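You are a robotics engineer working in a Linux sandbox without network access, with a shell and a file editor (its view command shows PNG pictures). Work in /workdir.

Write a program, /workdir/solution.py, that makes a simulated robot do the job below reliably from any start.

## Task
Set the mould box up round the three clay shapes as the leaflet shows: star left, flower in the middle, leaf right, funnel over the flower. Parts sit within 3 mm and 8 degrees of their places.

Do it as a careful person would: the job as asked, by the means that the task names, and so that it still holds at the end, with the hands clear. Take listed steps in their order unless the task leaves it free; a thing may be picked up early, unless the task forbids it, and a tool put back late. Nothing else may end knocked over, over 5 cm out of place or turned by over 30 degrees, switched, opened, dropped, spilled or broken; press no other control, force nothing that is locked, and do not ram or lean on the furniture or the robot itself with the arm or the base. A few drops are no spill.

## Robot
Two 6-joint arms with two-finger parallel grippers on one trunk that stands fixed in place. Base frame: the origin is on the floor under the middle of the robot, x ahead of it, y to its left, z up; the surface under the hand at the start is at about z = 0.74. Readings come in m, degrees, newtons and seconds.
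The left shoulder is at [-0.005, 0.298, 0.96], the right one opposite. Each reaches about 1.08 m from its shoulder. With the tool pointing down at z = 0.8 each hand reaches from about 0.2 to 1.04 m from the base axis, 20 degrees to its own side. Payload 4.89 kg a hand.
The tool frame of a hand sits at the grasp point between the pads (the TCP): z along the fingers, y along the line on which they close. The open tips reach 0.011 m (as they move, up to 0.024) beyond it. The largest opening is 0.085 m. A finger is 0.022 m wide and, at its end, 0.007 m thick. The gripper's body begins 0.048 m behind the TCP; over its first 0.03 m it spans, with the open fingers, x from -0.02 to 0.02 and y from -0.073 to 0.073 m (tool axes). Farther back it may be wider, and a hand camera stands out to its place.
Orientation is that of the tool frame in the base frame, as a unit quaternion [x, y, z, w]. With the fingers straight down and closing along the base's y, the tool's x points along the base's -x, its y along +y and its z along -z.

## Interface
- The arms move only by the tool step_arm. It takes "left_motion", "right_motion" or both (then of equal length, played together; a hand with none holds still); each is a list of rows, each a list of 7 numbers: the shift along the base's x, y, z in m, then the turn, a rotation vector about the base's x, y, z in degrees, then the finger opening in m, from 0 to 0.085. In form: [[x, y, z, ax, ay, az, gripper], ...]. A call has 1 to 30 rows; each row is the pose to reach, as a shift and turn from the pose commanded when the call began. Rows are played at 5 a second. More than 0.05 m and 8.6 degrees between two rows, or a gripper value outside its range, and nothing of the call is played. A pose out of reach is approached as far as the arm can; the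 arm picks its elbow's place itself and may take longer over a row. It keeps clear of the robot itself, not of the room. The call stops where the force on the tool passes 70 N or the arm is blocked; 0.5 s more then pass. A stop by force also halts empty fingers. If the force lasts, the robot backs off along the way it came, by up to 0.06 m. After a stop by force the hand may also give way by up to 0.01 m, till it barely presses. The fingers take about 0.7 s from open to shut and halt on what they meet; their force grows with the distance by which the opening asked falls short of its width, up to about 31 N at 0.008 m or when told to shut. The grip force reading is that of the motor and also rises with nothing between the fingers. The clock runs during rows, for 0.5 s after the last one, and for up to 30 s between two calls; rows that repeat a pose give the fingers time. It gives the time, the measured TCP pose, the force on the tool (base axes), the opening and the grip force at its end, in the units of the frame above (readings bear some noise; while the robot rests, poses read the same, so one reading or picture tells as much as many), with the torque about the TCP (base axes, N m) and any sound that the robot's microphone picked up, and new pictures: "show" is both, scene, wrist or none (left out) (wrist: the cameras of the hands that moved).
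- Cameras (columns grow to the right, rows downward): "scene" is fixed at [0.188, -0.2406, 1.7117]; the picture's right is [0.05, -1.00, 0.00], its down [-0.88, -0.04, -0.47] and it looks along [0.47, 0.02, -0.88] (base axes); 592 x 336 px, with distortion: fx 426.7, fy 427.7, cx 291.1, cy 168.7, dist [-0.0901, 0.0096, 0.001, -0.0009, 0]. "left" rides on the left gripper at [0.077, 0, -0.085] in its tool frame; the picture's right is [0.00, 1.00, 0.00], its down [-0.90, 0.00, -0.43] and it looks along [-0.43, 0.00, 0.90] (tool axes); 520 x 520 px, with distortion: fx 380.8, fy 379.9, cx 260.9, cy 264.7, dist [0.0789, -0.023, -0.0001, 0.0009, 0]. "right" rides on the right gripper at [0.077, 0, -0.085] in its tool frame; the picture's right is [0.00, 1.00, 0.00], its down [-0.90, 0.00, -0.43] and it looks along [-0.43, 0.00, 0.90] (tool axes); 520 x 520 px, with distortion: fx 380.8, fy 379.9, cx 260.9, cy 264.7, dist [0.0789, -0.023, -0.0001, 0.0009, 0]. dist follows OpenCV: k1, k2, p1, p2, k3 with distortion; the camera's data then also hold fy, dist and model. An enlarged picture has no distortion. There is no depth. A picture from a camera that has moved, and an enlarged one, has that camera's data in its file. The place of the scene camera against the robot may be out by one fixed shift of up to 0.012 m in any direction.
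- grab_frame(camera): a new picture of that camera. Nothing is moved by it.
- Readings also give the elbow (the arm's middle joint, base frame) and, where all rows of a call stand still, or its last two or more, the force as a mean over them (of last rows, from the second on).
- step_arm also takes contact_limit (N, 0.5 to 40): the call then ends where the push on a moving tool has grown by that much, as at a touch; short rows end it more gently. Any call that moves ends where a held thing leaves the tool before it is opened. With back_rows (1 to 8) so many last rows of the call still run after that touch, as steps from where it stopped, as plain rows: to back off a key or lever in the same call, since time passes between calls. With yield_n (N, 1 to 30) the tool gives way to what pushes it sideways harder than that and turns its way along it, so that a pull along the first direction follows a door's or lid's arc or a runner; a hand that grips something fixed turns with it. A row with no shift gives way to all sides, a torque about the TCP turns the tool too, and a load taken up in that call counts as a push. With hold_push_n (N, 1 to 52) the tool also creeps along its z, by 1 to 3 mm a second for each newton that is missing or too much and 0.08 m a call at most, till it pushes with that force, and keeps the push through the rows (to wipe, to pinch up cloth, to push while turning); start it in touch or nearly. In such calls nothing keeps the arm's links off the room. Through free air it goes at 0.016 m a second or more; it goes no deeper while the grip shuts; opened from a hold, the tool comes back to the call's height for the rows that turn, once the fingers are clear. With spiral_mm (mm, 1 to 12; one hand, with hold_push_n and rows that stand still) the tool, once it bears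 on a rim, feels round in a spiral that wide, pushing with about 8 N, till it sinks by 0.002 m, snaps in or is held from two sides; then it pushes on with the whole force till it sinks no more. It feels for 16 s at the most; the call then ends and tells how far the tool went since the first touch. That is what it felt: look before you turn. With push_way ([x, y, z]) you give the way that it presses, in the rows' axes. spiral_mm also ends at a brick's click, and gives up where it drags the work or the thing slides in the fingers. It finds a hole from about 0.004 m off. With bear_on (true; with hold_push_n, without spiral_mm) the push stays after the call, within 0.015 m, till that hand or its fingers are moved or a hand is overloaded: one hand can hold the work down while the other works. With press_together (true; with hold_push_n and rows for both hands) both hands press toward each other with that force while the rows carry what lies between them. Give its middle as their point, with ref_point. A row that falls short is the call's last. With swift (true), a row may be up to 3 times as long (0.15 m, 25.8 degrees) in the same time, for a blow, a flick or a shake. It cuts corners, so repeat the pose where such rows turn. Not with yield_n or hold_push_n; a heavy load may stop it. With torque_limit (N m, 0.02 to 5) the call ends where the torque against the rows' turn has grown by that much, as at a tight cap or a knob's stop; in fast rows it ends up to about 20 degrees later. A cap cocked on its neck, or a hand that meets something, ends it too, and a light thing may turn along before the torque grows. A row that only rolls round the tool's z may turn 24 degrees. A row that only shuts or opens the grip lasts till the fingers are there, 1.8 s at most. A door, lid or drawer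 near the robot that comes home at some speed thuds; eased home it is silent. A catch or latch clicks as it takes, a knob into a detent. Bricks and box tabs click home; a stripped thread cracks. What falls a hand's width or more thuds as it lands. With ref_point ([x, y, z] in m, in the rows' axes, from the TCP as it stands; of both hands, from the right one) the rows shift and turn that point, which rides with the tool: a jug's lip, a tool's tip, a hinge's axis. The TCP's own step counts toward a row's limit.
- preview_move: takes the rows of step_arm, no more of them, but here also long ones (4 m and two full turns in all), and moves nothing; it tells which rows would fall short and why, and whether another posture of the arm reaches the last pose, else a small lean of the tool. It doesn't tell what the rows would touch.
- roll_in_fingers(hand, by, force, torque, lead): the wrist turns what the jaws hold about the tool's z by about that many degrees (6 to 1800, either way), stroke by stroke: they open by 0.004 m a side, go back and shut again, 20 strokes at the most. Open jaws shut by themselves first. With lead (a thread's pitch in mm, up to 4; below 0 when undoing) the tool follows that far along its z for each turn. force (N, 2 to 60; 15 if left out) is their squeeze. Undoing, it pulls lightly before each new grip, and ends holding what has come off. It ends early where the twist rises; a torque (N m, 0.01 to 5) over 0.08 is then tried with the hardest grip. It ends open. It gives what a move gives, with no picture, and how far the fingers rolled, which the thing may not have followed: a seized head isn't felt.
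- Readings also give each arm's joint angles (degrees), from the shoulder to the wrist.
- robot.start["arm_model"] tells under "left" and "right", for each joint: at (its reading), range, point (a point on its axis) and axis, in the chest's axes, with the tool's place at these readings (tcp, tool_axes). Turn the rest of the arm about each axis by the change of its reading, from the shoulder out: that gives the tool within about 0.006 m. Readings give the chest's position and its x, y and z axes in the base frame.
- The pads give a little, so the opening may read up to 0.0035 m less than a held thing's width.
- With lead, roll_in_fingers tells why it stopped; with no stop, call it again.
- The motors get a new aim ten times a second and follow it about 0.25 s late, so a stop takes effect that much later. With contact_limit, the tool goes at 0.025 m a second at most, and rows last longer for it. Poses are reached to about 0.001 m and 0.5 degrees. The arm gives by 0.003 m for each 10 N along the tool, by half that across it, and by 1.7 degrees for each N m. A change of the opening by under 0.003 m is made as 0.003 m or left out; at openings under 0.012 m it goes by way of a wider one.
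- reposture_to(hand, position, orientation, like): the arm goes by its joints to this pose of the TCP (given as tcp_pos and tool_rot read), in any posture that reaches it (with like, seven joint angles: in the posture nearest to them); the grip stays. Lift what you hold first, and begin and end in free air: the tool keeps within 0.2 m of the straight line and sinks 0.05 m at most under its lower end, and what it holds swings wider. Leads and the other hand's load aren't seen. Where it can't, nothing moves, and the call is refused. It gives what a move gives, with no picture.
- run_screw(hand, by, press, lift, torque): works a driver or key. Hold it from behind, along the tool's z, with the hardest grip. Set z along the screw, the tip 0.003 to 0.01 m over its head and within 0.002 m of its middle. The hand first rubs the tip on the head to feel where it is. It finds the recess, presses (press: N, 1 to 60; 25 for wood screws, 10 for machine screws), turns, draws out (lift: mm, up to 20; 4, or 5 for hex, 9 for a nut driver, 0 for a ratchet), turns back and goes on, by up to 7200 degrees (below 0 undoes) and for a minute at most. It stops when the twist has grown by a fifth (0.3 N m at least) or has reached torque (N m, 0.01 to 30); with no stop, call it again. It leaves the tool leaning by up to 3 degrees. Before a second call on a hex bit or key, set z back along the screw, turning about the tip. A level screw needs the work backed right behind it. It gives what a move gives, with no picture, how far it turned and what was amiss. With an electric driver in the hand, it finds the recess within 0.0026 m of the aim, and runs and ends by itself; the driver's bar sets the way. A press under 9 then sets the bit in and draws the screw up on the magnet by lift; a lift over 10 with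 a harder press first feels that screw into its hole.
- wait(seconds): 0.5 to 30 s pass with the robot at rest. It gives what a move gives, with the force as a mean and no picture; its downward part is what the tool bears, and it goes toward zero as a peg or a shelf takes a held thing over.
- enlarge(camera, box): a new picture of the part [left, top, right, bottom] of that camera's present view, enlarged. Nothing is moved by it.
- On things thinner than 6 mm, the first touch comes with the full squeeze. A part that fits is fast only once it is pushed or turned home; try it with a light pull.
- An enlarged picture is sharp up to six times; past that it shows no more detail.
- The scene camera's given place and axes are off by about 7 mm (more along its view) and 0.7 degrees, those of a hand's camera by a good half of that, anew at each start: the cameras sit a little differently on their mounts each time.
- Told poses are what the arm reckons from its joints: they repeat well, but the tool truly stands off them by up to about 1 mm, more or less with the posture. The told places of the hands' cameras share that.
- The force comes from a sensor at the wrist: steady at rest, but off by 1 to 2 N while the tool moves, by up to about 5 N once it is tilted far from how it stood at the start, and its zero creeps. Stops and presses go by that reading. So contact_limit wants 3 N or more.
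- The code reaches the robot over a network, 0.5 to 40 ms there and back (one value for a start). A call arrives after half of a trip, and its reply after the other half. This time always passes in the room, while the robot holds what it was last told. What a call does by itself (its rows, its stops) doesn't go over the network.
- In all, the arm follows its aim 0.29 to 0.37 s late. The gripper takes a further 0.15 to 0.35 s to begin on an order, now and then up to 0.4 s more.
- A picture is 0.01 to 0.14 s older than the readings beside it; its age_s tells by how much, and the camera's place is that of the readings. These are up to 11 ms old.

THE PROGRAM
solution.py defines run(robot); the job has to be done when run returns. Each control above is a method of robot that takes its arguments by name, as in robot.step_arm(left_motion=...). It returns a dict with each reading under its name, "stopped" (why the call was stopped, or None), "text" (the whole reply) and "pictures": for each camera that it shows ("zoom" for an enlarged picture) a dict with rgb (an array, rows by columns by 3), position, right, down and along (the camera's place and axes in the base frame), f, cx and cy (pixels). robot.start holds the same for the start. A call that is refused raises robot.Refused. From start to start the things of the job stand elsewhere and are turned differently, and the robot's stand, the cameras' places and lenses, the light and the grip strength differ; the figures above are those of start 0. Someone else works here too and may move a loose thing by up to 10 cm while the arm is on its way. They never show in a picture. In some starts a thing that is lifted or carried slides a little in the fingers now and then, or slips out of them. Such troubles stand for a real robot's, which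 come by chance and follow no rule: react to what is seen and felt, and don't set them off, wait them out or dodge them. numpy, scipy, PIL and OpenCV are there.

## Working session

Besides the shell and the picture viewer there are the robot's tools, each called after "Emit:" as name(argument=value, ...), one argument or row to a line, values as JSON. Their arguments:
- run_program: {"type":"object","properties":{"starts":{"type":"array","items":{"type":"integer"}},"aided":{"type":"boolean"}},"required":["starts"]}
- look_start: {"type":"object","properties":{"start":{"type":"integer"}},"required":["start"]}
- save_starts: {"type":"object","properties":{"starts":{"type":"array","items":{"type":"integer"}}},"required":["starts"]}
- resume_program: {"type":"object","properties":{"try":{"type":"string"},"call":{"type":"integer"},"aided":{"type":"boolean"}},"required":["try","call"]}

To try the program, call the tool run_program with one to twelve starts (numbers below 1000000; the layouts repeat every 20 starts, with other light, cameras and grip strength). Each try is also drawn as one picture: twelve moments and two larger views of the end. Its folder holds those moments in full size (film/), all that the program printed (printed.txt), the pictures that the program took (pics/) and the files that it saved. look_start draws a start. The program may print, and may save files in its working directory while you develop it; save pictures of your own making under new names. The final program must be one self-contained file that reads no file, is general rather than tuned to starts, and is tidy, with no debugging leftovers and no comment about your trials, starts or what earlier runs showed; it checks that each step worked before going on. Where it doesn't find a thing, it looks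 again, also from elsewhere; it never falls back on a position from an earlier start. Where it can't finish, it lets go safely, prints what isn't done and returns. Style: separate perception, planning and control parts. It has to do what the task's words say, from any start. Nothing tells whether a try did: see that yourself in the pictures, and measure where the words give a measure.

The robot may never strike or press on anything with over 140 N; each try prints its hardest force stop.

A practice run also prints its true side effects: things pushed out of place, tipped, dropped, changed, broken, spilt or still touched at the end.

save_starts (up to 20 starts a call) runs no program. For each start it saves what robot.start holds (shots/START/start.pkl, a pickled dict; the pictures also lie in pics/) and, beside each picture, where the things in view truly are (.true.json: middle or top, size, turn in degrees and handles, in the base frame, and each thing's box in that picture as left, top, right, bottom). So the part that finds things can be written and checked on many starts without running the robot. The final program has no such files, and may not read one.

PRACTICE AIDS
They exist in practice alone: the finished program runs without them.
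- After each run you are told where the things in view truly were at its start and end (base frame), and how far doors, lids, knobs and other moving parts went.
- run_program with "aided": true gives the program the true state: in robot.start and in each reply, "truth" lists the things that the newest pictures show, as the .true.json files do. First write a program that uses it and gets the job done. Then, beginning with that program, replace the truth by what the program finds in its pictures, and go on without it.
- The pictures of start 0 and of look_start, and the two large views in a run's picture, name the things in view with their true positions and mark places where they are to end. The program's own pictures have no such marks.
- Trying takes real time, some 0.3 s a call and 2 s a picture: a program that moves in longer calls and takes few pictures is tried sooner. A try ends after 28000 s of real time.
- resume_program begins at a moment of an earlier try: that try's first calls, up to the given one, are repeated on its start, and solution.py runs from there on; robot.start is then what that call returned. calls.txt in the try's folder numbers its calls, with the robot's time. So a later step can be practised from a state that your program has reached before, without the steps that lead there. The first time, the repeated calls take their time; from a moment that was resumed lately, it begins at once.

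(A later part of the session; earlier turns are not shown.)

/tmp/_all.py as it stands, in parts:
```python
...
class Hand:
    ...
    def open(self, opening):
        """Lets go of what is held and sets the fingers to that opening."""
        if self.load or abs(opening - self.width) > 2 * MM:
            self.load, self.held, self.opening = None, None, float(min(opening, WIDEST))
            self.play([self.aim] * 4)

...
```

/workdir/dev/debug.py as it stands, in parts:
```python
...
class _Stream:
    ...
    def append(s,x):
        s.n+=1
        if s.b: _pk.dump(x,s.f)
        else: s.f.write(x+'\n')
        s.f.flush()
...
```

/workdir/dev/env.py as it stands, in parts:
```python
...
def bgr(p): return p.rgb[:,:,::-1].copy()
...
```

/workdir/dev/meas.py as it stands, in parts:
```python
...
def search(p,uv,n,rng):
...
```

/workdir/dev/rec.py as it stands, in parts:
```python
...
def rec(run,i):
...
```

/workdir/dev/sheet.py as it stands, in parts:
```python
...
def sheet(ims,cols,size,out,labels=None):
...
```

Emit:
run_program(
  starts=[44,45,46,47,48,49,50,51],
  aided=true,
)

```text
start 44: the program ran to its end; ended at 2116 s after 941 calls; force stops 0; side effects: none; picture: runs/017_start44/film.png
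truly, at the start (base frame, m): cream clay star middle [0.492, -0.285, 0.751], turned -52.0 degrees; brown clay flower middle [0.584, -0.431, 0.763], turned -61.0 degrees; grey clay leaf middle [0.492, -0.223, 0.752], turned -44.0 degrees; pink key stud middle [0.501, 0.016, 0.752], turned 59.0 degrees; pink key stud middle [0.549, -0.021, 0.764], turned 146.0 degrees; long blue wall middle [0.583, 0.14, 0.781], turned -90.0 degrees; long blue wall middle [0.693, 0.14, 0.781], turned -90.0 degrees; short blue wall middle [0.748, 0.14, 0.781], turned -90.0 degrees; short blue wall middle [0.638, 0.14, 0.781], turned -90.0 degrees; orange corner clip middle [0.642, -0.211, 0.761], turned -164.0 degrees; orange corner clip middle [0.789, -0.271, 0.761], turned -66.0 degrees; orange corner clip middle [0.778, -0.167, 0.761], turned -8.0 degrees; orange corner clip middle [0.709, -0.284, 0.761], turned -155.0 degrees; white funnel bridge middle [0.767, -0.356, 0.773], turned 81.0 degrees; black mould base middle [0.678, -0.08, 0.763], turned -90.0 degrees; mould parts board middle [0.668, -0.08, 0.753], turned -90.0 degrees
truly, at the end (base frame, m): cream clay star middle [0.678, -0.038, 0.775], turned -90.0 degrees; brown clay flower middle [0.678, -0.081, 0.775], turned 90.0 degrees; grey clay leaf middle [0.678, -0.122, 0.775], turned 90.0 degrees; pink key stud middle [0.652, -0.102, 0.776], turned 16.0 degrees; pink key stud middle [0.704, -0.059, 0.776], turned 79.0 degrees; long blue wall middle [0.637, -0.08, 0.788], turned 90.0 degrees; long blue wall middle [0.719, -0.08, 0.788], turned -90.0 degrees; short blue wall middle [0.678, -0.012, 0.788], turned -180.0 degrees; short blue wall middle [0.678, -0.148, 0.788], turned 0.0 degrees; orange corner clip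 middle [0.645, -0.141, 0.811], turned 0.0 degrees; orange corner clip middle [0.645, -0.02, 0.811], turned -90.0 degrees; orange corner clip middle [0.711, -0.141, 0.811], turned 89.0 degrees; orange corner clip middle [0.711, -0.019, 0.811], turned 179.0 degrees; white funnel bridge middle [0.679, -0.08, 0.827], turned 90.0 degrees; black mould base middle [0.678, -0.08, 0.763], turned -90.0 degrees; mould parts board middle [0.668, -0.08, 0.753], turned -90.0 degrees
The stud is in place.
The stud is in place.
The leaf is in place.
The star is in place.
The flower is in place.
Trouble: the long wall has left the left hand
The long wall is in place.
Trouble: no grip brings the long wall from there into its place
Trouble: the long wall is no longer where it was
The long wall is in place.
Trouble: the short wall has left the right hand
Trouble: the short wall has left the right hand
Trouble: the short wall sits 5.4 mm and 2 degrees off its place
Trouble: no grip brings the short wall from there into its place
Trouble: no grip brings the short wall from there into its place
Trouble: no grip brings the short wall from there into its place
Trouble: the left hand fell short of its goal
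Trouble: no grip brings the short wall from there into its place
Trouble: no grip brings the short wall from there into its place
Trouble: the short wall sits 3.0 mm and 0 degrees off its place
The clip is in place.
The clip is in place.
The clip is in place.
The clip is in place.
Trouble: the bridge has left the right hand
The bridge is in place.
The mould box is set up.

start 45: the program ran to its end; ended at 1365 s after 643 calls; force stops 0; side effects: none; picture: runs/017_start45/film.png
truly, at the start (base frame, m): cream clay star middle [0.513, -0.23, 0.765], turned -90.0 degrees; brown clay flower middle [0.565, -0.38, 0.763], turned -151.0 degrees; grey clay leaf middle [0.513, -0.17, 0.765], turned -90.0 degrees; pink key stud middle [0.487, -0.136, 0.764], turned 102.0 degrees; pink key stud middle [0.461, -0.075, 0.752], turned 25.0 degrees; long blue wall middle [0.533, 0.19, 0.781], turned -90.0 degrees; long blue wall middle [0.643, 0.19, 0.781], turned -90.0 degrees; short blue wall middle [0.698, 0.19, 0.781], turned -90.0 degrees; short blue wall middle [0.588, 0.19, 0.781], turned -90.0 degrees; orange corner clip middle [0.734, -0.229, 0.761], turned 86.0 degrees; orange corner clip middle [0.59, -0.223, 0.761], turned -169.0 degrees; orange corner clip middle [0.749, 0.079, 0.761], turned -114.0 degrees; orange corner clip middle [0.665, -0.204, 0.761], turned -153.0 degrees; white funnel bridge middle [0.653, -0.332, 0.773], turned 149.0 degrees; yellow t-shirt middle [0.617, -0.525, 0.775], its own corners (two of the hem, then the upper outer ends) [[0.536, -0.52, 0.742], [0.612, -0.502, 0.741], [0.633, -0.623, 0.741], [0.556, -0.452, 0.743]], the middle of its top edge [0.709, -0.578, 0.742], 17% lying open; black mould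 base middle [0.628, -0.03, 0.763], turned -90.0 degrees
truly, at the end (base frame, m): cream clay star middle [0.628, 0.012, 0.775], turned -90.0 degrees; brown clay flower middle [0.628, -0.03, 0.775], turned -90.0 degrees; grey clay leaf middle [0.628, -0.072, 0.775], turned -90.0 degrees; pink key stud middle [0.654, -0.009, 0.776], turned 134.0 degrees; pink key stud middle [0.602, -0.051, 0.776], turned 177.0 degrees; long blue wall middle [0.669, -0.03, 0.788], turned -90.0 degrees; long blue wall middle [0.588, -0.03, 0.788], turned -90.0 degrees; short blue wall middle [0.628, -0.098, 0.788], turned 180.0 degrees; short blue wall middle [0.628, 0.038, 0.788], turned -180.0 degrees; orange corner clip middle [0.661, -0.09, 0.811], turned 90.0 degrees; orange corner clip middle [0.595, -0.091, 0.811], turned 0.0 degrees; orange corner clip middle [0.595, 0.031, 0.811], turned -91.0 degrees; orange corner clip middle [0.661, 0.03, 0.811], turned 180.0 degrees; white funnel bridge middle [0.628, -0.03, 0.827], turned 90.0 degrees; black mould base middle [0.628, -0.03, 0.763], turned -90.0 degrees; mould parts board middle [0.618, -0.03, 0.753], turned -90.0 degrees
Trouble: the stud has left the left hand
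The stud is in place.
The stud is in place.
Trouble: the leaf has left the right hand
The leaf is in place.
The star is in place.
The flower is in place.
The long wall is in place.
The long wall is in place.
The short wall is in place.
Trouble: the short wall sits 5.8 mm and 6 degrees off its place
The short wall is in place.
The clip is in place.
The clip is in place.
The clip is in place.
Trouble: no clear path for the right hand to [ 0.45 -0.15  0.96]
Trouble: the left hand fell short of its goal
The clip is in place.
The bridge is in place.
The mould box is set up.

start 46: the program ran to its end; ended at 1097 s after 527 calls; force stops 0; side effects: none; picture: runs/017_start46/film.png
truly, at the start (base frame, m): cream clay star middle [0.551, -0.22, 0.75], turned -133.0 degrees; brown clay flower middle [0.51, -0.282, 0.751], turned 66.0 degrees; grey clay leaf middle [0.514, -0.1, 0.752], turned -163.0 degrees; pink key stud middle [0.561, -0.169, 0.752], turned 90.0 degrees; pink key stud middle [0.557, 0.064, 0.752], turned 45.0 degrees; long blue wall middle [0.633, 0.19, 0.781], turned -90.0 degrees; long blue wall middle [0.743, 0.19, 0.781], turned -90.0 degrees; short blue wall middle [0.798, 0.19, 0.781], turned -90.0 degrees; short blue wall middle [0.688, 0.19, 0.781], turned -90.0 degrees; orange corner clip middle [0.846, -0.246, 0.761], turned -135.0 degrees; orange corner clip middle [0.686, -0.242, 0.761], turned -90.0 degrees; orange corner clip middle [0.763, -0.223, 0.761], turned 66.0 degrees; orange corner clip middle [0.85, 0.053, 0.761], turned 88.0 degrees; white funnel bridge middle [0.7, -0.385, 0.773], turned 103.0 degrees; yellow t-shirt middle [0.717, -0.525, 0.775], its own corners (two of the hem, then the upper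 outer ends) [[0.637, -0.52, 0.742], [0.712, -0.502, 0.741], [0.734, -0.623, 0.741], [0.656, -0.452, 0.743]], the middle of its top edge [0.809, -0.577, 0.742], 17% lying open; black mould base middle [0.728, -0.03, 0.763], turned -90.0 degrees
truly, at the end (base frame, m): cream clay star middle [0.728, 0.011, 0.775], turned 90.0 degrees; brown clay flower middle [0.728, -0.03, 0.775], turned 90.0 degrees; grey clay leaf middle [0.728, -0.072, 0.775], turned 90.0 degrees; pink key stud middle [0.754, -0.01, 0.776], turned -32.0 degrees; pink key stud middle [0.702, -0.051, 0.776], turned -2.0 degrees; long blue wall middle [0.769, -0.03, 0.788], turned -90.0 degrees; long blue wall middle [0.688, -0.03, 0.788], turned -90.0 degrees; short blue wall middle [0.728, -0.098, 0.788], turned 0.0 degrees; short blue wall middle [0.728, 0.038, 0.788], turned -180.0 degrees; orange corner clip middle [0.761, -0.091, 0.811], turned 90.0 degrees; orange corner clip middle [0.695, -0.09, 0.811], turned 0.0 degrees; orange corner clip middle [0.761, 0.03, 0.811], turned -180.0 degrees; orange corner clip middle [0.695, 0.031, 0.811], turned -90.0 degrees; white funnel bridge middle [0.728, -0.03, 0.827], turned 90.0 degrees; black mould base middle [0.728, -0.03, 0.763], turned -90.0 degrees; mould parts board middle [0.718, -0.03, 0.753], turned -90.0 degrees
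The stud is in place.
The stud is in place.
The leaf is in place.
The star is in place.
The flower is in place.
The long wall is in place.
The long wall is in place.
The short wall is in place.
The short wall is in place.
The clip is in place.
The clip is in place.
Trouble: the clip has left the right hand
The clip is in place.
The clip is in place.
Trouble: the bridge has left the right hand
The bridge is in place.
The mould box is set up.

start 47: the program ran to its end; ended at 2110 s after 852 calls; force stops 0; side effects: none; picture: runs/017_start47/film.png
truly, at the start (base frame, m): cream clay star middle [0.513, -0.18, 0.765], turned -90.0 degrees; brown clay flower middle [0.535, -0.346, 0.763], turned 85.0 degrees; grey clay leaf middle [0.513, -0.12, 0.765], turned -90.0 degrees; pink key stud middle [0.471, -0.009, 0.764], turned 116.0 degrees; long blue wall middle [0.533, 0.24, 0.781], turned -90.0 degrees; long blue wall middle [0.643, 0.24, 0.781], turned -90.0 degrees; short blue wall middle [0.698, 0.24, 0.781], turned -90.0 degrees; short blue wall middle [0.588, 0.24, 0.781], turned -90.0 degrees; orange corner clip middle [0.582, -0.126, 0.761], turned 178.0 degrees; orange corner clip middle [0.586, -0.192, 0.761], turned -90.0 degrees; orange corner clip middle [0.752, -0.095, 0.761], turned -104.0 degrees; orange corner clip middle [0.723, -0.15, 0.761], turned -93.0 degrees; white funnel bridge middle [0.671, -0.261, 0.773], turned -136.0 degrees; black mould base middle [0.628, 0.02, 0.763], turned -90.0 degrees; mould parts board middle [0.618, 0.02, 0.753], turned -90.0 degrees; yellow t-shirt middle [0.617, -0.475, 0.775], its own corners (two of the hem, then the upper outer ends) [[0.537, -0.47, 0.742], [0.612, -0.452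, 0.741], [0.634, -0.573, 0.741], [0.556, -0.402, 0.743]], the middle of its top edge [0.709, -0.527, 0.742], 17% lying open
truly, at the end (base frame, m): cream clay star middle [0.628, 0.062, 0.775], turned -90.0 degrees; brown clay flower middle [0.628, 0.02, 0.775], turned -91.0 degrees; grey clay leaf middle [0.628, -0.022, 0.775], turned -90.0 degrees; pink key stud middle [0.601, -0.001, 0.777], turned -7.0 degrees; pink key stud middle [0.655, 0.042, 0.778], turned -154.0 degrees; long blue wall middle [0.668, 0.02, 0.788], turned -90.0 degrees; long blue wall middle [0.586, 0.02, 0.788], turned -90.0 degrees; short blue wall middle [0.599, 0.004, 0.806], turned 89.0 degrees; short blue wall middle [0.628, 0.088, 0.788], turned 180.0 degrees; orange corner clip middle [0.582, -0.126, 0.761], turned 178.0 degrees; orange corner clip middle [0.586, -0.192, 0.761], turned -90.0 degrees; orange corner clip middle [0.752, -0.095, 0.761], turned -104.0 degrees; orange corner clip middle [0.723, -0.15, 0.761], turned -93.0 degrees; white funnel bridge middle [0.671, -0.261, 0.773], turned -136.0 degrees; yellow t-shirt middle [0.617, -0.475, 0.775], its own corners (two of the hem, then the upper outer ends) [[0.537, -0.47, 0.742], [0.612, -0.452, 0.741], [0.634, -0.573, 0.741], [0.556, -0.402, 0.743]], the middle of its top edge [0.709, -0.527, 0.742], 17% lying open
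The stud is in place.
The stud is in place.
The leaf is in place.
The star is in place.
The flower is in place.
Trouble: the long wall has left the right hand
The long wall is in place.
The long wall is in place.
The short wall is in place.
Trouble: the short wall has left the left hand
Trouble: the fingers find no room round the stud
Trouble: the fingers find no room round the stud
Trouble: the fingers find no room round the stud
Trouble: the fingers find no room round the stud
Trouble: the fingers find no room round the stud
Trouble: the fingers find no room round the stud
Trouble: the fingers find no room round the stud
Trouble: the fingers find no room round the stud
Trouble: the fingers find no room round the stud
Trouble: the fingers find no room round the stud
Trouble: the fingers find no room round the stud
Trouble: the fingers find no room round the stud
Trouble: the fingers find no room round the stud
Trouble: the fingers find no room round the stud
Trouble: the fingers find no room round the stud
Trouble: the fingers find no room round the stud
Trouble: the fingers find no room round the stud
Trouble: the fingers find no room round the stud
Trouble: the fingers find no room round the stud
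Giving up: the fingers find no room round the stud
Not in place: 1 x stud, 1 x long wall, 1 x short wall, 4 x clip, 1 x bridge

start 48: the program ran to its end; ended at 2296 s after 926 calls; force stops 0; side effects: none; picture: runs/017_start48/film.png
truly, at the start (base frame, m): cream clay star middle [0.538, -0.312, 0.751], turned 6.0 degrees; brown clay flower middle [0.613, -0.34, 0.765], turned -90.0 degrees; grey clay leaf middle [0.54, -0.219, 0.751], turned -69.0 degrees; pink key stud middle [0.612, -0.137, 0.764], turned -23.0 degrees; pink key stud middle [0.653, -0.268, 0.764], turned 41.0 degrees; long blue wall middle [0.633, 0.14, 0.781], turned -90.0 degrees; long blue wall middle [0.743, 0.14, 0.781], turned -90.0 degrees; short blue wall middle [0.798, 0.14, 0.781], turned -90.0 degrees; short blue wall middle [0.688, 0.14, 0.781], turned -90.0 degrees; orange corner clip middle [0.822, -0.212, 0.761], turned -33.0 degrees; orange corner clip middle [0.699, -0.216, 0.761], turned -175.0 degrees; orange corner clip middle [0.845, -0.071, 0.761], turned -23.0 degrees; orange corner clip middle [0.756, -0.278, 0.761], turned 158.0 degrees; white funnel bridge middle [0.742, -0.404, 0.773], turned -141.0 degrees; yellow t-shirt middle [0.717, -0.575, 0.775], its own corners (two of the hem, then the upper outer ends) [[0.637, -0.57, 0.742], [0.712, -0.552, 0.741], [0.734, -0.673, 0.741], [0.657, -0.502, 0.743]], the middle of its top edge [0.809, -0.627, 0.742], 17% lying open; black mould base middle [0.728, -0.08, 0.763], turned -90.0 degrees
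truly, at the end (base frame, m): cream clay star middle [0.727, -0.038, 0.775], turned -89.0 degrees; brown clay flower middle [0.728, -0.08, 0.775], turned -90.0 degrees; grey clay leaf middle [0.728, -0.122, 0.775], turned -90.0 degrees; pink key stud middle [0.702, -0.101, 0.776], turned -153.0 degrees; pink key stud middle [0.755, -0.059, 0.777], turned 17.0 degrees; long blue wall middle [0.768, -0.08, 0.788], turned 90.0 degrees; long blue wall middle [0.686, -0.08, 0.788], turned -90.0 degrees; short blue wall middle [0.719, -0.047, 0.802], turned -16.0 degrees; short blue wall middle [0.728, -0.011, 0.788], turned -180.0 degrees; orange corner clip middle [0.822, -0.212, 0.761], turned -33.0 degrees; orange corner clip middle [0.699, -0.216, 0.761], turned -175.0 degrees; orange corner clip middle [0.845, -0.071, 0.761], turned -23.0 degrees; white funnel bridge middle [0.742, -0.404, 0.773], turned -141.0 degrees; yellow t-shirt middle [0.717, -0.575, 0.775], its own corners (two of the hem, then the upper outer ends) [[0.637, -0.57, 0.742], [0.712, -0.552, 0.741], [0.734, -0.673, 0.741], [0.657, -0.502, 0.743]], the middle of its top edge [0.809, -0.627, 0.742], 17% lying open
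The stud is in place.
The stud is in place.
The leaf is in place.
The star is in place.
Trouble: the flower has left the right hand
The flower is in place.
Trouble: the long wall has left the right hand
The long wall is in place.
Trouble: the long wall has left the left hand
Trouble: the long wall has left the left hand
The long wall is in place.
The short wall is in place.
Trouble: the short wall has left the left hand
Trouble: the fingers find no room round the stud
Trouble: the fingers find no room round the stud
Trouble: the fingers find no room round the stud
Trouble: the fingers find no room round the stud
Trouble: the fingers find no room round the stud
Trouble: the fingers find no room round the stud
Trouble: the fingers find no room round the stud
Trouble: the fingers find no room round the stud
Trouble: the fingers find no room round the stud
Trouble: the fingers find no room round the stud
Trouble: the fingers find no room round the stud
Trouble: the fingers find no room round the stud
Trouble: the fingers find no room round the stud
Trouble: the fingers find no room round the stud
Trouble: the fingers find no room round the stud
Trouble: the fingers find no room round the stud
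Giving up: the fingers find no room round the stud
Not in place: 1 x stud, 1 x star, 2 x short wall, 4 x clip, 1 x bridge

start 49: the program ran to its end; ended at 2144 s after 1032 calls; force stops 0; side effects: none; picture: runs/017_start49/film.png
truly, at the start (base frame, m): cream clay star middle [0.613, -0.23, 0.765], turned -90.0 degrees; brown clay flower middle [0.648, -0.388, 0.763], turned 115.0 degrees; grey clay leaf middle [0.553, -0.201, 0.752], turned 95.0 degrees; pink key stud middle [0.582, 0.076, 0.764], turned 77.0 degrees; pink key stud middle [0.578, -0.022, 0.764], turned -141.0 degrees; long blue wall middle [0.633, 0.19, 0.781], turned -90.0 degrees; long blue wall middle [0.743, 0.19, 0.781], turned -90.0 degrees; short blue wall middle [0.798, 0.19, 0.781], turned -90.0 degrees; short blue wall middle [0.688, 0.19, 0.781], turned -90.0 degrees; orange corner clip middle [0.702, -0.173, 0.761], turned -78.0 degrees; orange corner clip middle [0.686, -0.242, 0.761], turned -90.0 degrees; orange corner clip middle [0.812, -0.165, 0.761], turned -11.0 degrees; orange corner clip middle [0.844, -0.252, 0.761], turned -167.0 degrees; white funnel bridge middle [0.75, -0.361, 0.773], turned -124.0 degrees; yellow t-shirt middle [0.717, -0.525, 0.775], its own corners (two of the hem, then the upper outer ends) [[0.637, -0.52, 0.742], [0.712, -0.502, 0.741], [0.734, -0.623, 0.741], [0.656, -0.452, 0.743]], the middle of its top edge [0.809, -0.577, 0.742], 17% lying open; black mould base middle [0.728, -0.03, 0.763], turned -90.0 degrees
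truly, at the end (base frame, m): cream clay star middle [0.728, 0.012, 0.775], turned -90.0 degrees; brown clay flower middle [0.728, -0.03, 0.775], turned -90.0 degrees; grey clay leaf middle [0.728, -0.071, 0.775], turned -90.0 degrees; pink key stud middle [0.702, -0.051, 0.776], turned 30.0 degrees; pink key stud middle [0.754, -0.009, 0.776], turned -78.0 degrees; long blue wall middle [0.769, -0.03, 0.788], turned -90.0 degrees; long blue wall middle [0.688, -0.03, 0.788], turned -90.0 degrees; short blue wall middle [0.729, -0.098, 0.788], turned 180.0 degrees; short blue wall middle [0.729, 0.038, 0.788], turned 180.0 degrees; orange corner clip middle [0.695, -0.09, 0.811], turned 0.0 degrees; orange corner clip middle [0.695, 0.03, 0.811], turned -90.0 degrees; orange corner clip middle [0.762, 0.031, 0.811], turned 180.0 degrees; orange corner clip middle [0.761, -0.09, 0.811], turned 90.0 degrees; white funnel bridge middle [0.728, -0.031, 0.827], turned 91.0 degrees; black mould base middle [0.728, -0.03, 0.763], turned -90.0 degrees; mould parts board middle [0.718, -0.03, 0.753], turned -90.0 degrees
The stud is in place.
The stud is in place.
The leaf is in place.
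The star is in place.
The flower is in place.
Trouble: the long wall has left the right hand
Trouble: the long wall does not go into its place
Trouble: the fingers shut to 0.0 mm on a long wall of 52.0 mm
Trouble: the long wall does not go into its place
Trouble: the long wall has left the right hand
Trouble: the long wall has left the right hand
Trouble: the fingers shut to 0.0 mm on a long wall of 52.0 mm
The long wall is in place.
The long wall is in place.
The short wall is in place.
The short wall is in place.
Trouble: the clip has left the right hand
Trouble: no grip brings the clip from there into its place
The clip is in place.
The clip is in place.
The clip is in place.
Trouble: the clip does not go into its place
The clip is in place.
Trouble: the bridge has left the right hand
The bridge is in place.
The mould box is set up.

start 50: the program ran to its end; ended at 1892 s after 868 calls; force stops 0; side effects: none; picture: runs/017_start50/film.png
truly, at the start (base frame, m): cream clay star middle [0.47, -0.214, 0.751], turned 0.0 degrees; brown clay flower middle [0.475, -0.286, 0.751], turned -10.0 degrees; grey clay leaf middle [0.563, -0.1, 0.763], turned 110.0 degrees; pink key stud middle [0.474, -0.168, 0.752], turned 142.0 degrees; pink key stud middle [0.466, -0.13, 0.752], turned 32.0 degrees; long blue wall middle [0.583, 0.19, 0.781], turned -90.0 degrees; long blue wall middle [0.693, 0.19, 0.781], turned -90.0 degrees; short blue wall middle [0.748, 0.19, 0.781], turned -90.0 degrees; short blue wall middle [0.638, 0.19, 0.781], turned -90.0 degrees; orange corner clip middle [0.637, -0.209, 0.761], turned 60.0 degrees; orange corner clip middle [0.801, -0.104, 0.761], turned -88.0 degrees; orange corner clip middle [0.79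, 0.157, 0.761], turned 77.0 degrees; orange corner clip middle [0.773, -0.17, 0.761], turned 92.0 degrees; white funnel bridge middle [0.781, -0.333, 0.773], turned -52.0 degrees; black mould base middle [0.678, -0.03, 0.763], turned -90.0 degrees; mould parts board middle [0.668, -0.03, 0.753], turned -90.0 degrees
truly, at the end (base frame, m): cream clay star middle [0.679, 0.011, 0.775], turned 90.0 degrees; brown clay flower middle [0.678, -0.031, 0.775], turned 90.0 degrees; grey clay leaf middle [0.679, -0.073, 0.775], turned 90.0 degrees; pink key stud middle [0.705, -0.01, 0.776], turned -141.0 degrees; pink key stud middle [0.653, -0.052, 0.776], turned 39.0 degrees; long blue wall middle [0.719, -0.031, 0.788], turned 90.0 degrees; long blue wall middle [0.638, -0.031, 0.788], turned -90.0 degrees; short blue wall middle [0.679, 0.037, 0.788], turned 180.0 degrees; short blue wall middle [0.679, -0.099, 0.788], turned 180.0 degrees; orange corner clip middle [0.646, -0.091, 0.811], turned 0.0 degrees; orange corner clip middle [0.646, 0.03, 0.811], turned -90.0 degrees; orange corner clip middle [0.712, -0.092, 0.811], turned 90.0 degrees; orange corner clip middle [0.711, 0.029, 0.811], turned 180.0 degrees; white funnel bridge middle [0.679, -0.031, 0.827], turned -90.0 degrees; black mould base middle [0.679, -0.031, 0.763], turned -90.0 degrees; mould parts board middle [0.668, -0.03, 0.753], turned -90.0 degrees
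The stud is in place.
The stud is in place.
The flower is in place.
The leaf is in place.
The star is in place.
Trouble: the long wall has left the right hand
Trouble: the long wall has left the right hand
Trouble: the long wall has left the left hand
Trouble: the long wall does not go into its place
The long wall is in place.
The long wall is in place.
Trouble: the short wall has left the right hand
Trouble: the fingers shut to 0.0 mm on a short wall of 52.0 mm
Trouble: the fingers find no room round the short wall
The short wall is in place.
The short wall is in place.
The clip is in place.
The clip is in place.
The clip is in place.
The clip is in place.
The bridge is in place.
The mould box is set up.

start 51: the program ran to its end; ended at 1495 s after 688 calls; force stops 0; side effects: none; picture: runs/017_start51/film.png
truly, at the start (base frame, m): cream clay star middle [0.428, -0.141, 0.751], turned -60.0 degrees; brown clay flower middle [0.446, -0.248, 0.751], turned -95.0 degrees; grey clay leaf middle [0.45, -0.005, 0.752], turned 58.0 degrees; pink key stud middle [0.479, 0.019, 0.764], turned -4.0 degrees; pink key stud middle [0.496, 0.077, 0.764], turned -25.0 degrees; long blue wall middle [0.533, 0.24, 0.781], turned -90.0 degrees; long blue wall middle [0.643, 0.24, 0.781], turned -90.0 degrees; short blue wall middle [0.698, 0.24, 0.781], turned -90.0 degrees; short blue wall middle [0.588, 0.24, 0.781], turned -90.0 degrees; orange corner clip middle [0.586, -0.122, 0.761], turned -90.0 degrees; orange corner clip middle [0.739, -0.154, 0.761], turned -110.0 degrees; orange corner clip middle [0.574, -0.182, 0.761], turned -121.0 degrees; orange corner clip middle [0.678, -0.116, 0.761], turned -127.0 degrees; white funnel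 bridge middle [0.689, -0.314, 0.773], turned -172.0 degrees; yellow t-shirt middle [0.617, -0.475, 0.775], its own corners (two of the hem, then the upper outer ends) [[0.537, -0.47, 0.742], [0.612, -0.452, 0.741], [0.634, -0.573, 0.741], [0.556, -0.402, 0.743]], the middle of its top edge [0.709, -0.527, 0.742], 17% lying open; mould leaflet middle [0.883, 0.018, 0.873], turned -91.0 degrees
truly, at the end (base frame, m): cream clay star middle [0.628, 0.063, 0.775], turned -90.0 degrees; brown clay flower middle [0.628, 0.02, 0.775], turned -90.0 degrees; grey clay leaf middle [0.629, -0.022, 0.775], turned 90.0 degrees; pink key stud middle [0.603, 0.0, 0.776], turned 17.0 degrees; pink key stud middle [0.654, 0.041, 0.776], turned -12.0 degrees; long blue wall middle [0.669, 0.02, 0.788], turned -90.0 degrees; long blue wall middle [0.588, 0.02, 0.788], turned -90.0 degrees; short blue wall middle [0.628, -0.048, 0.788], turned -180.0 degrees; short blue wall middle [0.628, 0.088, 0.788], turned -180.0 degrees; orange corner clip middle [0.661, 0.081, 0.811], turned 180.0 degrees; orange corner clip middle [0.596, 0.08, 0.811], turned -90.0 degrees; orange corner clip middle [0.596, -0.041, 0.811], turned 0.0 degrees; orange corner clip middle [0.661, -0.04, 0.811], turned 90.0 degrees; white funnel bridge middle [0.628, 0.02, 0.827], turned -89.0 degrees; black mould base middle [0.628, 0.02, 0.763], turned -90.0 degrees; mould parts board middle [0.618, 0.02, 0.753], turned -90.0 degrees
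The stud is in place.
The stud is in place.
Trouble: the star has left the left hand
Trouble: the star has left the right hand
The star is in place.
The leaf is in place.
Trouble: the flower has left the right hand
The flower is in place.
Trouble: the long wall has left the right hand
The long wall is in place.
The long wall is in place.
The short wall is in place.
The short wall is in place.
The clip is in place.
The clip is in place.
The clip is in place.
The clip is in place.
Trouble: the bridge has left the right hand
The bridge is in place.
The mould box is set up.
```

```bash
cd /workdir; for s in 47 48; do n=$(grep -n "INJECT drop short" runs/017_start$s/log.txt | head -1 | cut -d: -f1); tail -n +$n runs/017_start$s/log.txt | grep -vE "fit [0-9]+ (clip|bridge|base|long|short).* pics \[[0-9]+, [0-9]+, " | cut -c1-200 | head -32; echo; done; cd dev; python3 - <<'P'
from rec import *
ims=[];lab=[]
for s in (47,48):
    R=rec('017',s); P=[p for p in R['P'] if p.o['where']=='advance/measure'][-3:]+[R['P'][-6]]
    for p in P: ims.append(bgr(p)); lab.append(f'{s} p{p.n}')
sheet(ims,4,400,'a.png',lab)
P
```

```text
[694s cpu63] INJECT drop short wall row 10 of 17 at [  0. -63. 139.]
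[700s cpu63] STOPPED the held thing left the tool call 328
[700s cpu63] TROUBLE in advance/mount/insert/travel the short wall has left the left hand
[749s cpu65]    fit 258 stud pics [121, 116] sup 0.00/0.77 n72 d [0. 0. 0.] [0. 0. 0.]
[749s cpu65]    fit 259 stud pics [121, 116, 113, 114] sup 0.78/1.00 n331 d [0.8 0.7 1.1] [-7.9  7.5  0.1]
[749s cpu65]    fit 260 stud pics [121, 116, 113, 114] sup 0.64/1.00 n291 d [ 0.9  0.7 -0.2] [-2.3  2.3 -0.1]
[749s cpu65]    fit 261 clip pics [121, 117] sup 0.93/1.00 n660 d [-0.2 -0.6  0.8] [-0.9 -0.6 -0.4]
[749s cpu65]    fit 262 clip pics [120, 117] sup 0.87/1.00 n570 d [ 0.2 -0.2  0.1] [-0.6 -1.  -0.3]
[749s cpu66]    fit 265 flower pics [121, 116] sup 0.59/1.00 n417 d [-0.  0.  0.] [-1.5  0.6 -0.8]
[749s cpu66]    fit 266 flower pics [121, 116] sup 0.59/1.00 n417 d [-0.   0.1  0. ] [-0.7  0.1 -0.5]
[749s cpu66]    fit 267 leaf pics [121, 116, 117, 119] sup 0.73/1.00 n623 d [ 0.5 -0.4 -0.1] [-0.2 -0.4  0.6]
[749s cpu66]    fit 268 leaf pics [121, 116, 117, 119] sup 0.73/1.00 n626 d [ 0.4 -0.4 -0.1] [-0.1 -0.2  0.4]
[749s cpu66]    fit 269 bridge pics [117, 120] sup 0.74/1.00 n887 d [ 0.1 -0.2 -0.4] [0.1 0.2 0.1]
[749s cpu66]    fit 270 star pics [115, 121, 116, 113] sup 0.59/1.00 n473 d [ 0.2 -0.2  0.1] [3.2 0.1 0.1]
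[749s cpu66]    fit 271 star pics [115, 121, 116, 113] sup 0.60/1.00 n472 d [ 0.3 -0.2 -0. ] [2.2 0.  0. ]
[749s cpu66]    fit 272 long wall pics [121] sup 0.97/1.00 n176 d [ 0.2  0.1 -1.5] [-0.3 -0.5 -0. ]
[749s cpu66]    fit 273 long wall pics [121] sup 0.96/1.00 n175 d [-0.   0.1 -0.2] [ 0.2 -0.4  0.1]
[749s cpu68]    search 282 short wall [604. -25. 795.] pics [121, 116, 119] sup 0.65/1.00 [613.   -7.8 771.4] t86.0 y90.7
[749s cpu69]    search 283 short wall [614.   5. 813.] pics [121, 116] sup 0.68/1.00 [664.8  -7.1 776.5] t96.4 y-89.1
[763s cpu70]    search 284 short wall [ 449. -418.  757.] pics [122, 123] sup 0.46/1.00 [ 510.8 -375.8  766. ] t114.0 y-136.4
[772s cpu71]    search 285 short wall [604. -25. 795.] pics [124, 125] sup 0.60/1.00 [582.3  10.4 834.5] t146.7 y88.9
[784s cpu72]    search 286 short wall [611. 553. 756.] pics [126, 127] sup 0.38/1.00 [615.2 607.2 732.4] t96.1 y72.2
[796s cpu73]    search 287 short wall [ 747. -525.  751.] pics [128, 129] sup 0.38/1.00 [ 722.9 -478.5  739.7] t88.7 y174.4
[803s cpu74]    search 288 short wall [ 745. -511.  761.] pics [130, 131] sup 0.39/1.00 [ 721.7 -533.1  738.3] t92.3 y-8.8
[817s cpu74]    search 289 short wall [614.   5. 813.] pics [132, 133] sup 0.84/1.00 [611.5  -1.9 781.8] t30.1 y-91.3
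[817s cpu74] survey [('short wall', 0, 628, 88, 788, 0), ('long wall', 1, 588, 20, 788, 0), ('stud', 0, 602, -1, 776, 0), ('stud', None, 654, 41, 776, 0), ('clip', None, 753, -95, 760, 1), ('clip', No
[824s cpu75]    fit 290 stud pics [134, 135] sup 0.98/1.00 n188 d [0.9 1.2 2.1] [-6.7  8.1  3.3]
[824s cpu75]    search 291 stud [654.  41. 776.] pics [134, 135] sup 0.98/1.00 [654.7  41.9 775.8] t10.6 y-156.6
[824s cpu75]    fit 292 base pics [136] sup 0.74/1.00 n839 d [0.1 0.1 0. ] [ 0.  -0.   0.1]
[824s cpu75]    fit 293 base pics [136] sup 0.74/1.00 n839 d [0.1 0.1 0. ] [ 0.  -0.   0.1]
[824s cpu75] measured left stud [655.   42.1 777.8] [654.7  41.9 775.8] t10.5 y131.2
[824s cpu77] PLAN stud None

[986s cpu82] INJECT drop short wall row 10 of 17 at [  1. -63. 139.]
[992s cpu82] STOPPED the held thing left the tool call 437
[992s cpu82] TROUBLE in advance/mount/insert/travel the short wall has left the left hand
[1047s cpu85]    fit 359 stud pics [158, 153, 150] sup 0.35/1.00 n191 d [-0.6  2.4  0.9] [11.1  3.4  0.8]
[1047s cpu85]    fit 360 stud pics [158, 153, 150] sup 0.31/1.00 n162 d [-0.2 -0.2 -0.1] [0.1 0.6 0. ]
[1047s cpu85]    fit 361 stud pics [158, 153] sup 0.40/1.00 n182 d [-0.4 -0.2 -0.4] [ 4.5 15.9 -1.1]
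[1047s cpu85]    fit 362 stud pics [158, 153] sup 0.28/1.00 n166 d [ 0.8 -0.6 -0.1] [ 0.6  1.2 -0. ]
[1047s cpu85]    fit 363 clip pics [158] sup 0.94/1.00 n262 d [-0.3  0.2  0.5] [ 0.8 -1.1  0.2]
[1047s cpu85]    fit 365 clip pics [157, 154] sup 0.90/1.00 n504 d [-0.2  0.1  0.4] [-0.2 -0.3 -0.7]
[1047s cpu85]    fit 367 leaf pics [158, 153, 154, 156] sup 0.79/1.00 n599 d [ 0.2  0.2 -0.4] [ 0.4 -0.4 -0.4]
[1047s cpu85]    fit 368 leaf pics [158, 153, 154, 156] sup 0.80/1.00 n630 d [ 0.2  0.2 -0.3] [ 0.2 -0.2 -0.3]
[1047s cpu85]    fit 370 star pics [152, 158, 153, 150] sup 0.02/0.94 n395 d [ 0.8  0.5 -1.9] [1.5 0.6 3.5]
[1047s cpu85]    fit 371 star pics [152, 158, 153, 150] sup 0.04/1.00 n481 d [ 0.1 -0.2 -0.1] [0.2 0.2 0.1]
[1047s cpu85]    fit 372 flower pics [158, 153] sup 0.56/1.00 n362 d [ 1.4 -0.4 -1.7] [-2.6 -1.3 -0.7]
[1047s cpu85]    fit 373 flower pics [158, 153] sup 0.48/1.00 n419 d [ 0.2 -0.3 -0.2] [ 0.   0.1 -0.1]
[1047s cpu85]    fit 374 long wall pics [158] sup 0.98/1.00 n174 d [ 0.1  0.4 -1.6] [ 0.4 -0.   0.2]
[1047s cpu85]    fit 375 long wall pics [158] sup 0.96/1.00 n175 d [-0.   0.3 -0.2] [ 0.1 -0.4  0.2]
[1047s cpu85]    fit 376 long wall pics [158, 153] sup 0.79/1.00 n385 d [-1.3 -0.1 -0.4] [-0.1 -2.8  0. ]
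[1047s cpu85]    fit 377 long wall pics [158, 153] sup 0.31/1.00 n405 d [-0.3  0.1 -0. ] [-0.4 -0.6 -0.5]
[1047s cpu85]    fit 378 long wall pics [152, 151] sup 0.24/1.00 n453 d [1.3 0.9 1.6] [-0.5  0.6 -0.6]
[1047s cpu85]    fit 379 short wall pics [152, 151] sup 0.42/1.00 n251 d [ 0.9 -1.6  1.7] [ 0.4  1.5 -0.3]
[1047s cpu85]    fit 384 long wall pics [150, 152] sup 0.20/1.00 n439 d [-0.2  2.  -0.1] [0.2 1.1 0.1]
[1047s cpu85]    fit 385 short wall pics [150, 152] sup 0.37/1.00 n270 d [-0.1 -0.4  0.1] [-0.1  0.8 -0. ]
[1064s cpu88]    search 386 short wall [676. 449. 751.] pics [159, 160] sup 0.40/1.00 [684.  504.4 720.4] t32.8 y0.0
[1071s cpu88]    search 387 short wall [676. 440. 761.] pics [161, 162] sup 0.49/1.00 [745.7 565.1 684.7] t118.2 y111.6
[1132s cpu89]    fit 388 long wall pics [163, 164] sup 0.21/1.00 n405 d [ 1.3 -4.5 -1. ] [-0.4  2.1 -0.3]
[1132s cpu89]    fit 389 short wall pics [163, 164] sup 0.49/1.00 n198 d [ 1.2  1.2 -1.3] [ 1.3  2.6 -0.8]
[1132s cpu89]    fit 390 long wall pics [166, 164] sup 0.19/1.00 n401 d [ 0.9 -0.9 -0.1] [0.  2.1 0.9]
[1132s cpu89]    fit 391 short wall pics [166, 164] sup 0.29/1.00 n249 d [ 0.7 -1.4 -0.2] [-0.9  2.5 -0.1]
[1132s cpu89]    fit 392 long wall pics [164] sup 0.12/1.00 n222 d [0.7 1.6 0. ] [0.  0.6 0.4]
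[1132s cpu89]    fit 393 short wall pics [164] sup 0.26/1.00 n87 d [ 0.4 -0.8 -0.1] [ 0.1  1.3 -0. ]
[1132s cpu89]    fit 394 long wall pics [164] sup 0.22/1.00 n238 d [1.3 1.9 0. ] [-0.1  2.5  0.1]
```

View /workdir/dev/a.png

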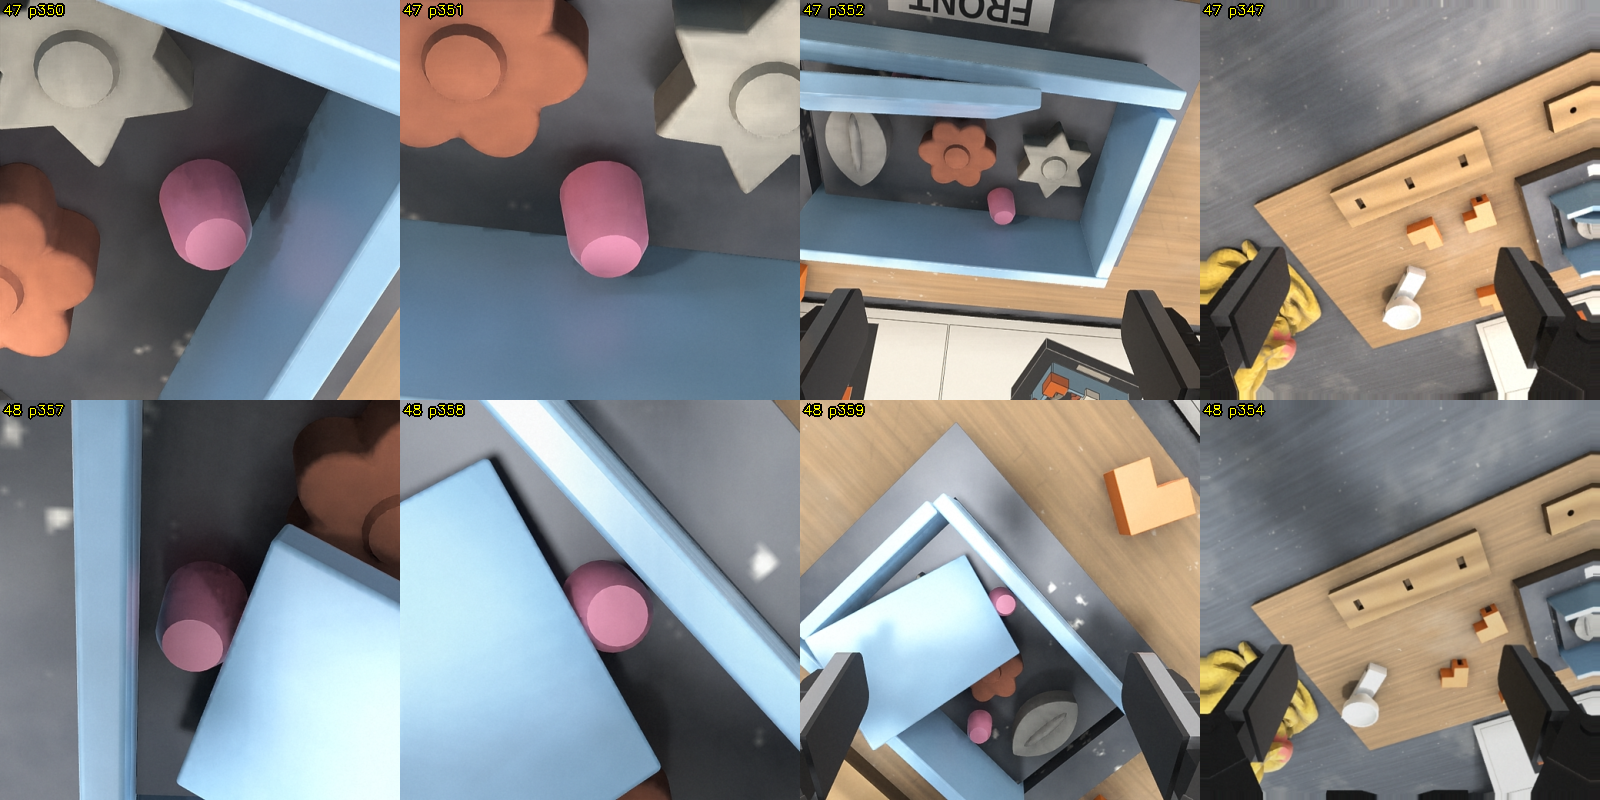

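```bash
cd /workdir; python3 - <<'P'
import glob,re
n=0
for f in sorted(glob.glob('runs/01[0-7]_start*/log.txt')):
    L=open(f).read().splitlines(); n+=1; inj=-99; picks=0
    for k,l in enumerate(L):
        if 'INJECT' in l: inj=k
        if ' shut ' in l and 'vs' in l: picks+=1
        if 'TROUBLE' in l and (re.search('has left|shifted in|not lie in',l) and k-inj>3 or 'no longer' in l and inj<0): print(f.split('/')[1],'grips so far',picks,l[:140])
print(n)
P
```

```text
010_start1 grips so far 0 [127s cpu22] TROUBLE in measure the stud is no longer where it was
012_start0 grips so far 13 [975s cpu113] TROUBLE in advance/mount/insert/measure_load the clip does not lie in the fingers as it was taken
012_start0 grips so far 15 [1159s cpu120] TROUBLE in advance/mount/take the bridge is no longer where it was
012_start13 grips so far 5 [383s cpu107] TROUBLE in advance/mount/hand_over the flower has left the left hand
012_start13 grips so far 7 [583s cpu118] TROUBLE in advance/mount/take the star is no longer where it was
012_start13 grips so far 16 [1148s cpu133] TROUBLE in advance/mount/insert/measure_seat the base is no longer where it was
013_start14 grips so far 5 [364s cpu54] TROUBLE in advance/mount/insert the flower has left the right hand
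013_start14 grips so far 15 [941s cpu82] TROUBLE in advance/mount/take the bridge is no longer where it was
013_start16 grips so far 4 [324s cpu56] TROUBLE in advance/mount/hand_over/take the leaf is no longer where it was
014_start19 grips so far 11 [757s cpu67] TROUBLE in advance/mount/take the clip is no longer where it was
014_start22 grips so far 2 [204s cpu40] TROUBLE in advance/mount/insert the stud has left the left hand
014_start22 grips so far 3 [306s cpu52] TROUBLE in advance/mount/hand_over the stud has left the left hand
014_start24 grips so far 10 [675s cpu62] TROUBLE in advance/mount/take the clip is no longer where it was
015_start22 grips so far 26 [1696s cpu162] TROUBLE in advance/mount the bridge has left the right hand
015_start34 grips so far 12 [1130s cpu154] TROUBLE in advance/mount/hand_over/travel the stud has left the left hand
016_start36 grips so far 1 [161s cpu40] TROUBLE in advance/mount/hand_over/travel the stud has left the left hand
016_start36 grips so far 7 [517s cpu72] TROUBLE in advance/mount/take the flower is no longer where it was
016_start39 grips so far 9 [621s cpu66] TROUBLE in advance/mount the short wall has left the left hand
016_start40 grips so far 4 [382s cpu64] TROUBLE in advance/mount/hand_over/travel the stud has left the left hand
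017_start49 grips so far 9 [885s cpu80] TROUBLE in advance/mount/hand_over/travel the long wall has left the right hand
017_start49 grips so far 10 [988s cpu87] TROUBLE in advance/mount/hand_over/travel the long wall has left the right hand
017_start50 grips so far 7 [472s cpu61] TROUBLE in advance/mount/insert/travel the long wall has left the right hand
017_start51 grips so far 13 [872s cpu100] TROUBLE in advance/mount the long wall has left the right hand
68
```

```bash
cd /workdir; f(){ grep -E "INJECT|TROUBLE|PLAN|ANYPICK|measured|TEXT| shut |done put|TOUCH" runs/017_start$1/log.txt | sed 's/ cpu[0-9]*//' | cut -c1-170 | awk -v a=$2 -v b=$3 '{t=substr($1,2)+0} t>=a && t<=b'; }; f 44 640 1700
```

```text
[660s] measured right long wall [438.7 -89.7 741.8] [438.6 -63.7 742.9] t92.5 y0.3
[660s] PLAN long wall None
[660s] ANYPICK right w 52.1 room 9 cost 4.9 tilt 0
[668s] TROUBLE in advance/mount/take the long wall is no longer where it was
[736s] measured right long wall [346.8 -61.3 742.1] [346.5 -87.3 742.3] t90.4 y179.3
[736s] PLAN long wall cost 9.6 right->left w 52/6 gripcost 2.5 tilt 0/15 seat 1 tcp [ 5.   0.  62.8]
[750s]  shut 51.8 vs 52.0
[773s]  shut 6.1 vs 6.0
[812s] measured left short wall [638.1 140.1 781. ] [638.  139.9 755. ] t0.5 y89.6
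[812s] PLAN short wall cost 0.1 right->right w 6/6 gripcost 0.1 tilt 1/0 seat 0 tcp [-0.   0.  59.4]
[835s]  shut 6.1 vs 6.0
[837s] INJECT drop short wall row 1 of 24 at [-33. 189.  88.]
[841s] TROUBLE in advance/mount/insert/travel the short wall has left the right hand
[912s] measured left short wall [638.6 139.5 780.4] [638.5 139.2 754.4] t0.8 y89.6
[912s] PLAN short wall cost 0.1 right->right w 6/6 gripcost 0.1 tilt 1/0 seat 0 tcp [-0.   0.  59.4]
[935s]  shut 6.1 vs 6.0
[937s] INJECT drop short wall row 17 of 24 at [ -0.  68. 139.]
[944s] TROUBLE in advance/mount/insert/travel the short wall has left the right hand
[1012s] measured left short wall [748.2 139.9 781. ] [748.1 139.7 755. ] t0.4 y89.7
[1012s] PLAN short wall cost 0.2 left->left w 6/6 gripcost 0.1 tilt 0/0 seat 0 tcp [-0.   0.  59.4]
[1023s]  shut 6.1 vs 6.0
[1066s] measured left short wall [673.2 -12.1 789.7] [674.1 -12.1 763.7] t1.9 y0.2
[1066s] TROUBLE in advance/mount/confirm the short wall sits 5.4 mm and 2 degrees off its place
[1131s] measured left short wall [782.3   4.  754.7] [808.3   3.4 754.9] t90.5 y-91.4
[1131s] PLAN short wall None
[1131s] ANYPICK left w 74.5 room 9 cost 3.8 tilt 0
[1143s]  shut 74.2 vs 74.5
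[1145s] TROUBLE in advance/mount no grip brings the short wall from there into its place
[1157s]   creep TOUCH err [ 0.52 -0.13  8.16] 0.27 F [ 0.  -0.5  0.9] call 513
[1161s] done put_down call 515
[1228s] measured left short wall [438.5  12.3 742.9] [439.7  38.3 743. ] t90.3 y-2.6
[1228s] PLAN short wall None
[1228s] ANYPICK right w 74.5 room 9 cost 4.1 tilt 0
[1249s]  shut 74.2 vs 74.5
[1251s] TROUBLE in advance/mount no grip brings the short wall from there into its place
[1262s]   creep TOUCH err [0.18 0.18 8.66] 0.26 F [ 1.1 -0.8  0.1] call 550
[1266s] done put_down call 552
[1328s] measured left short wall [429.1  19.9 743.4] [455.   21.1 743.5] t90.4 y-87.3
[1328s] PLAN short wall None
[1328s] ANYPICK left w 75.0 room 9 cost 4.1 tilt 0
[1340s]  shut 74.9 vs 75.0
[1342s] TROUBLE in advance/mount no grip brings the short wall from there into its place
[1353s]   creep TOUCH err [ 0.08 -0.24  8.47] 0.36 F [-1.5 -0.1  1.6] call 585
[1357s] done put_down call 587
[1360s] TEXT left hand out of reach, approached as far as the arm can: row 8 (row 8: the arm would meet the robot's body; short by 0.011 m and 3.0 degrees)
[1425s] measured left short wall [443.9   5.4 742.7] [438.7  30.9 742.8] t90.2 y11.4
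[1425s] PLAN short wall None
[1425s] ANYPICK left w 75.0 room 9 cost 4.6 tilt 0
[1437s]  shut 75.2 vs 75.0
[1439s] TROUBLE in advance/mount no grip brings the short wall from there into its place
[1448s]   creep TOUCH err [ 0.09 -0.43  9.12] 0.17 F [0.1 0.  1.9] call 623
[1452s] done put_down call 625
[1518s] measured left short wall [445.1  18.6 742.5] [419.2  21.2 742.4] t89.9 y84.3
[1518s] PLAN short wall None
[1518s] ANYPICK left w 75.0 room 9 cost 4.6 tilt 0
[1529s]  shut 75.2 vs 75.0
[1531s] TROUBLE in advance/mount no grip brings the short wall from there into its place
[1539s]   creep TOUCH err [ 0.18 -0.06  8.71] 0.07 F [ 1.3 -0.1  1.8] call 659
[1542s] done put_down call 661
[1603s] measured right short wall [677.9 -12.4 787.3] [677.9 -12.4 761.3] t0.0 y-0.1
[1619s] measured left short wall [446.   20.3 742.4] [420.2  17.7 742.5] t90.3 y95.8
[1619s] PLAN short wall cost 10.2 left->right w 52/6 gripcost 2.4 tilt 0/30 seat 1 tcp [ 8.7  0.  59.1]
[1634s]  shut 51.8 vs 52.0
[1664s]  shut 6.1 vs 6.0
```

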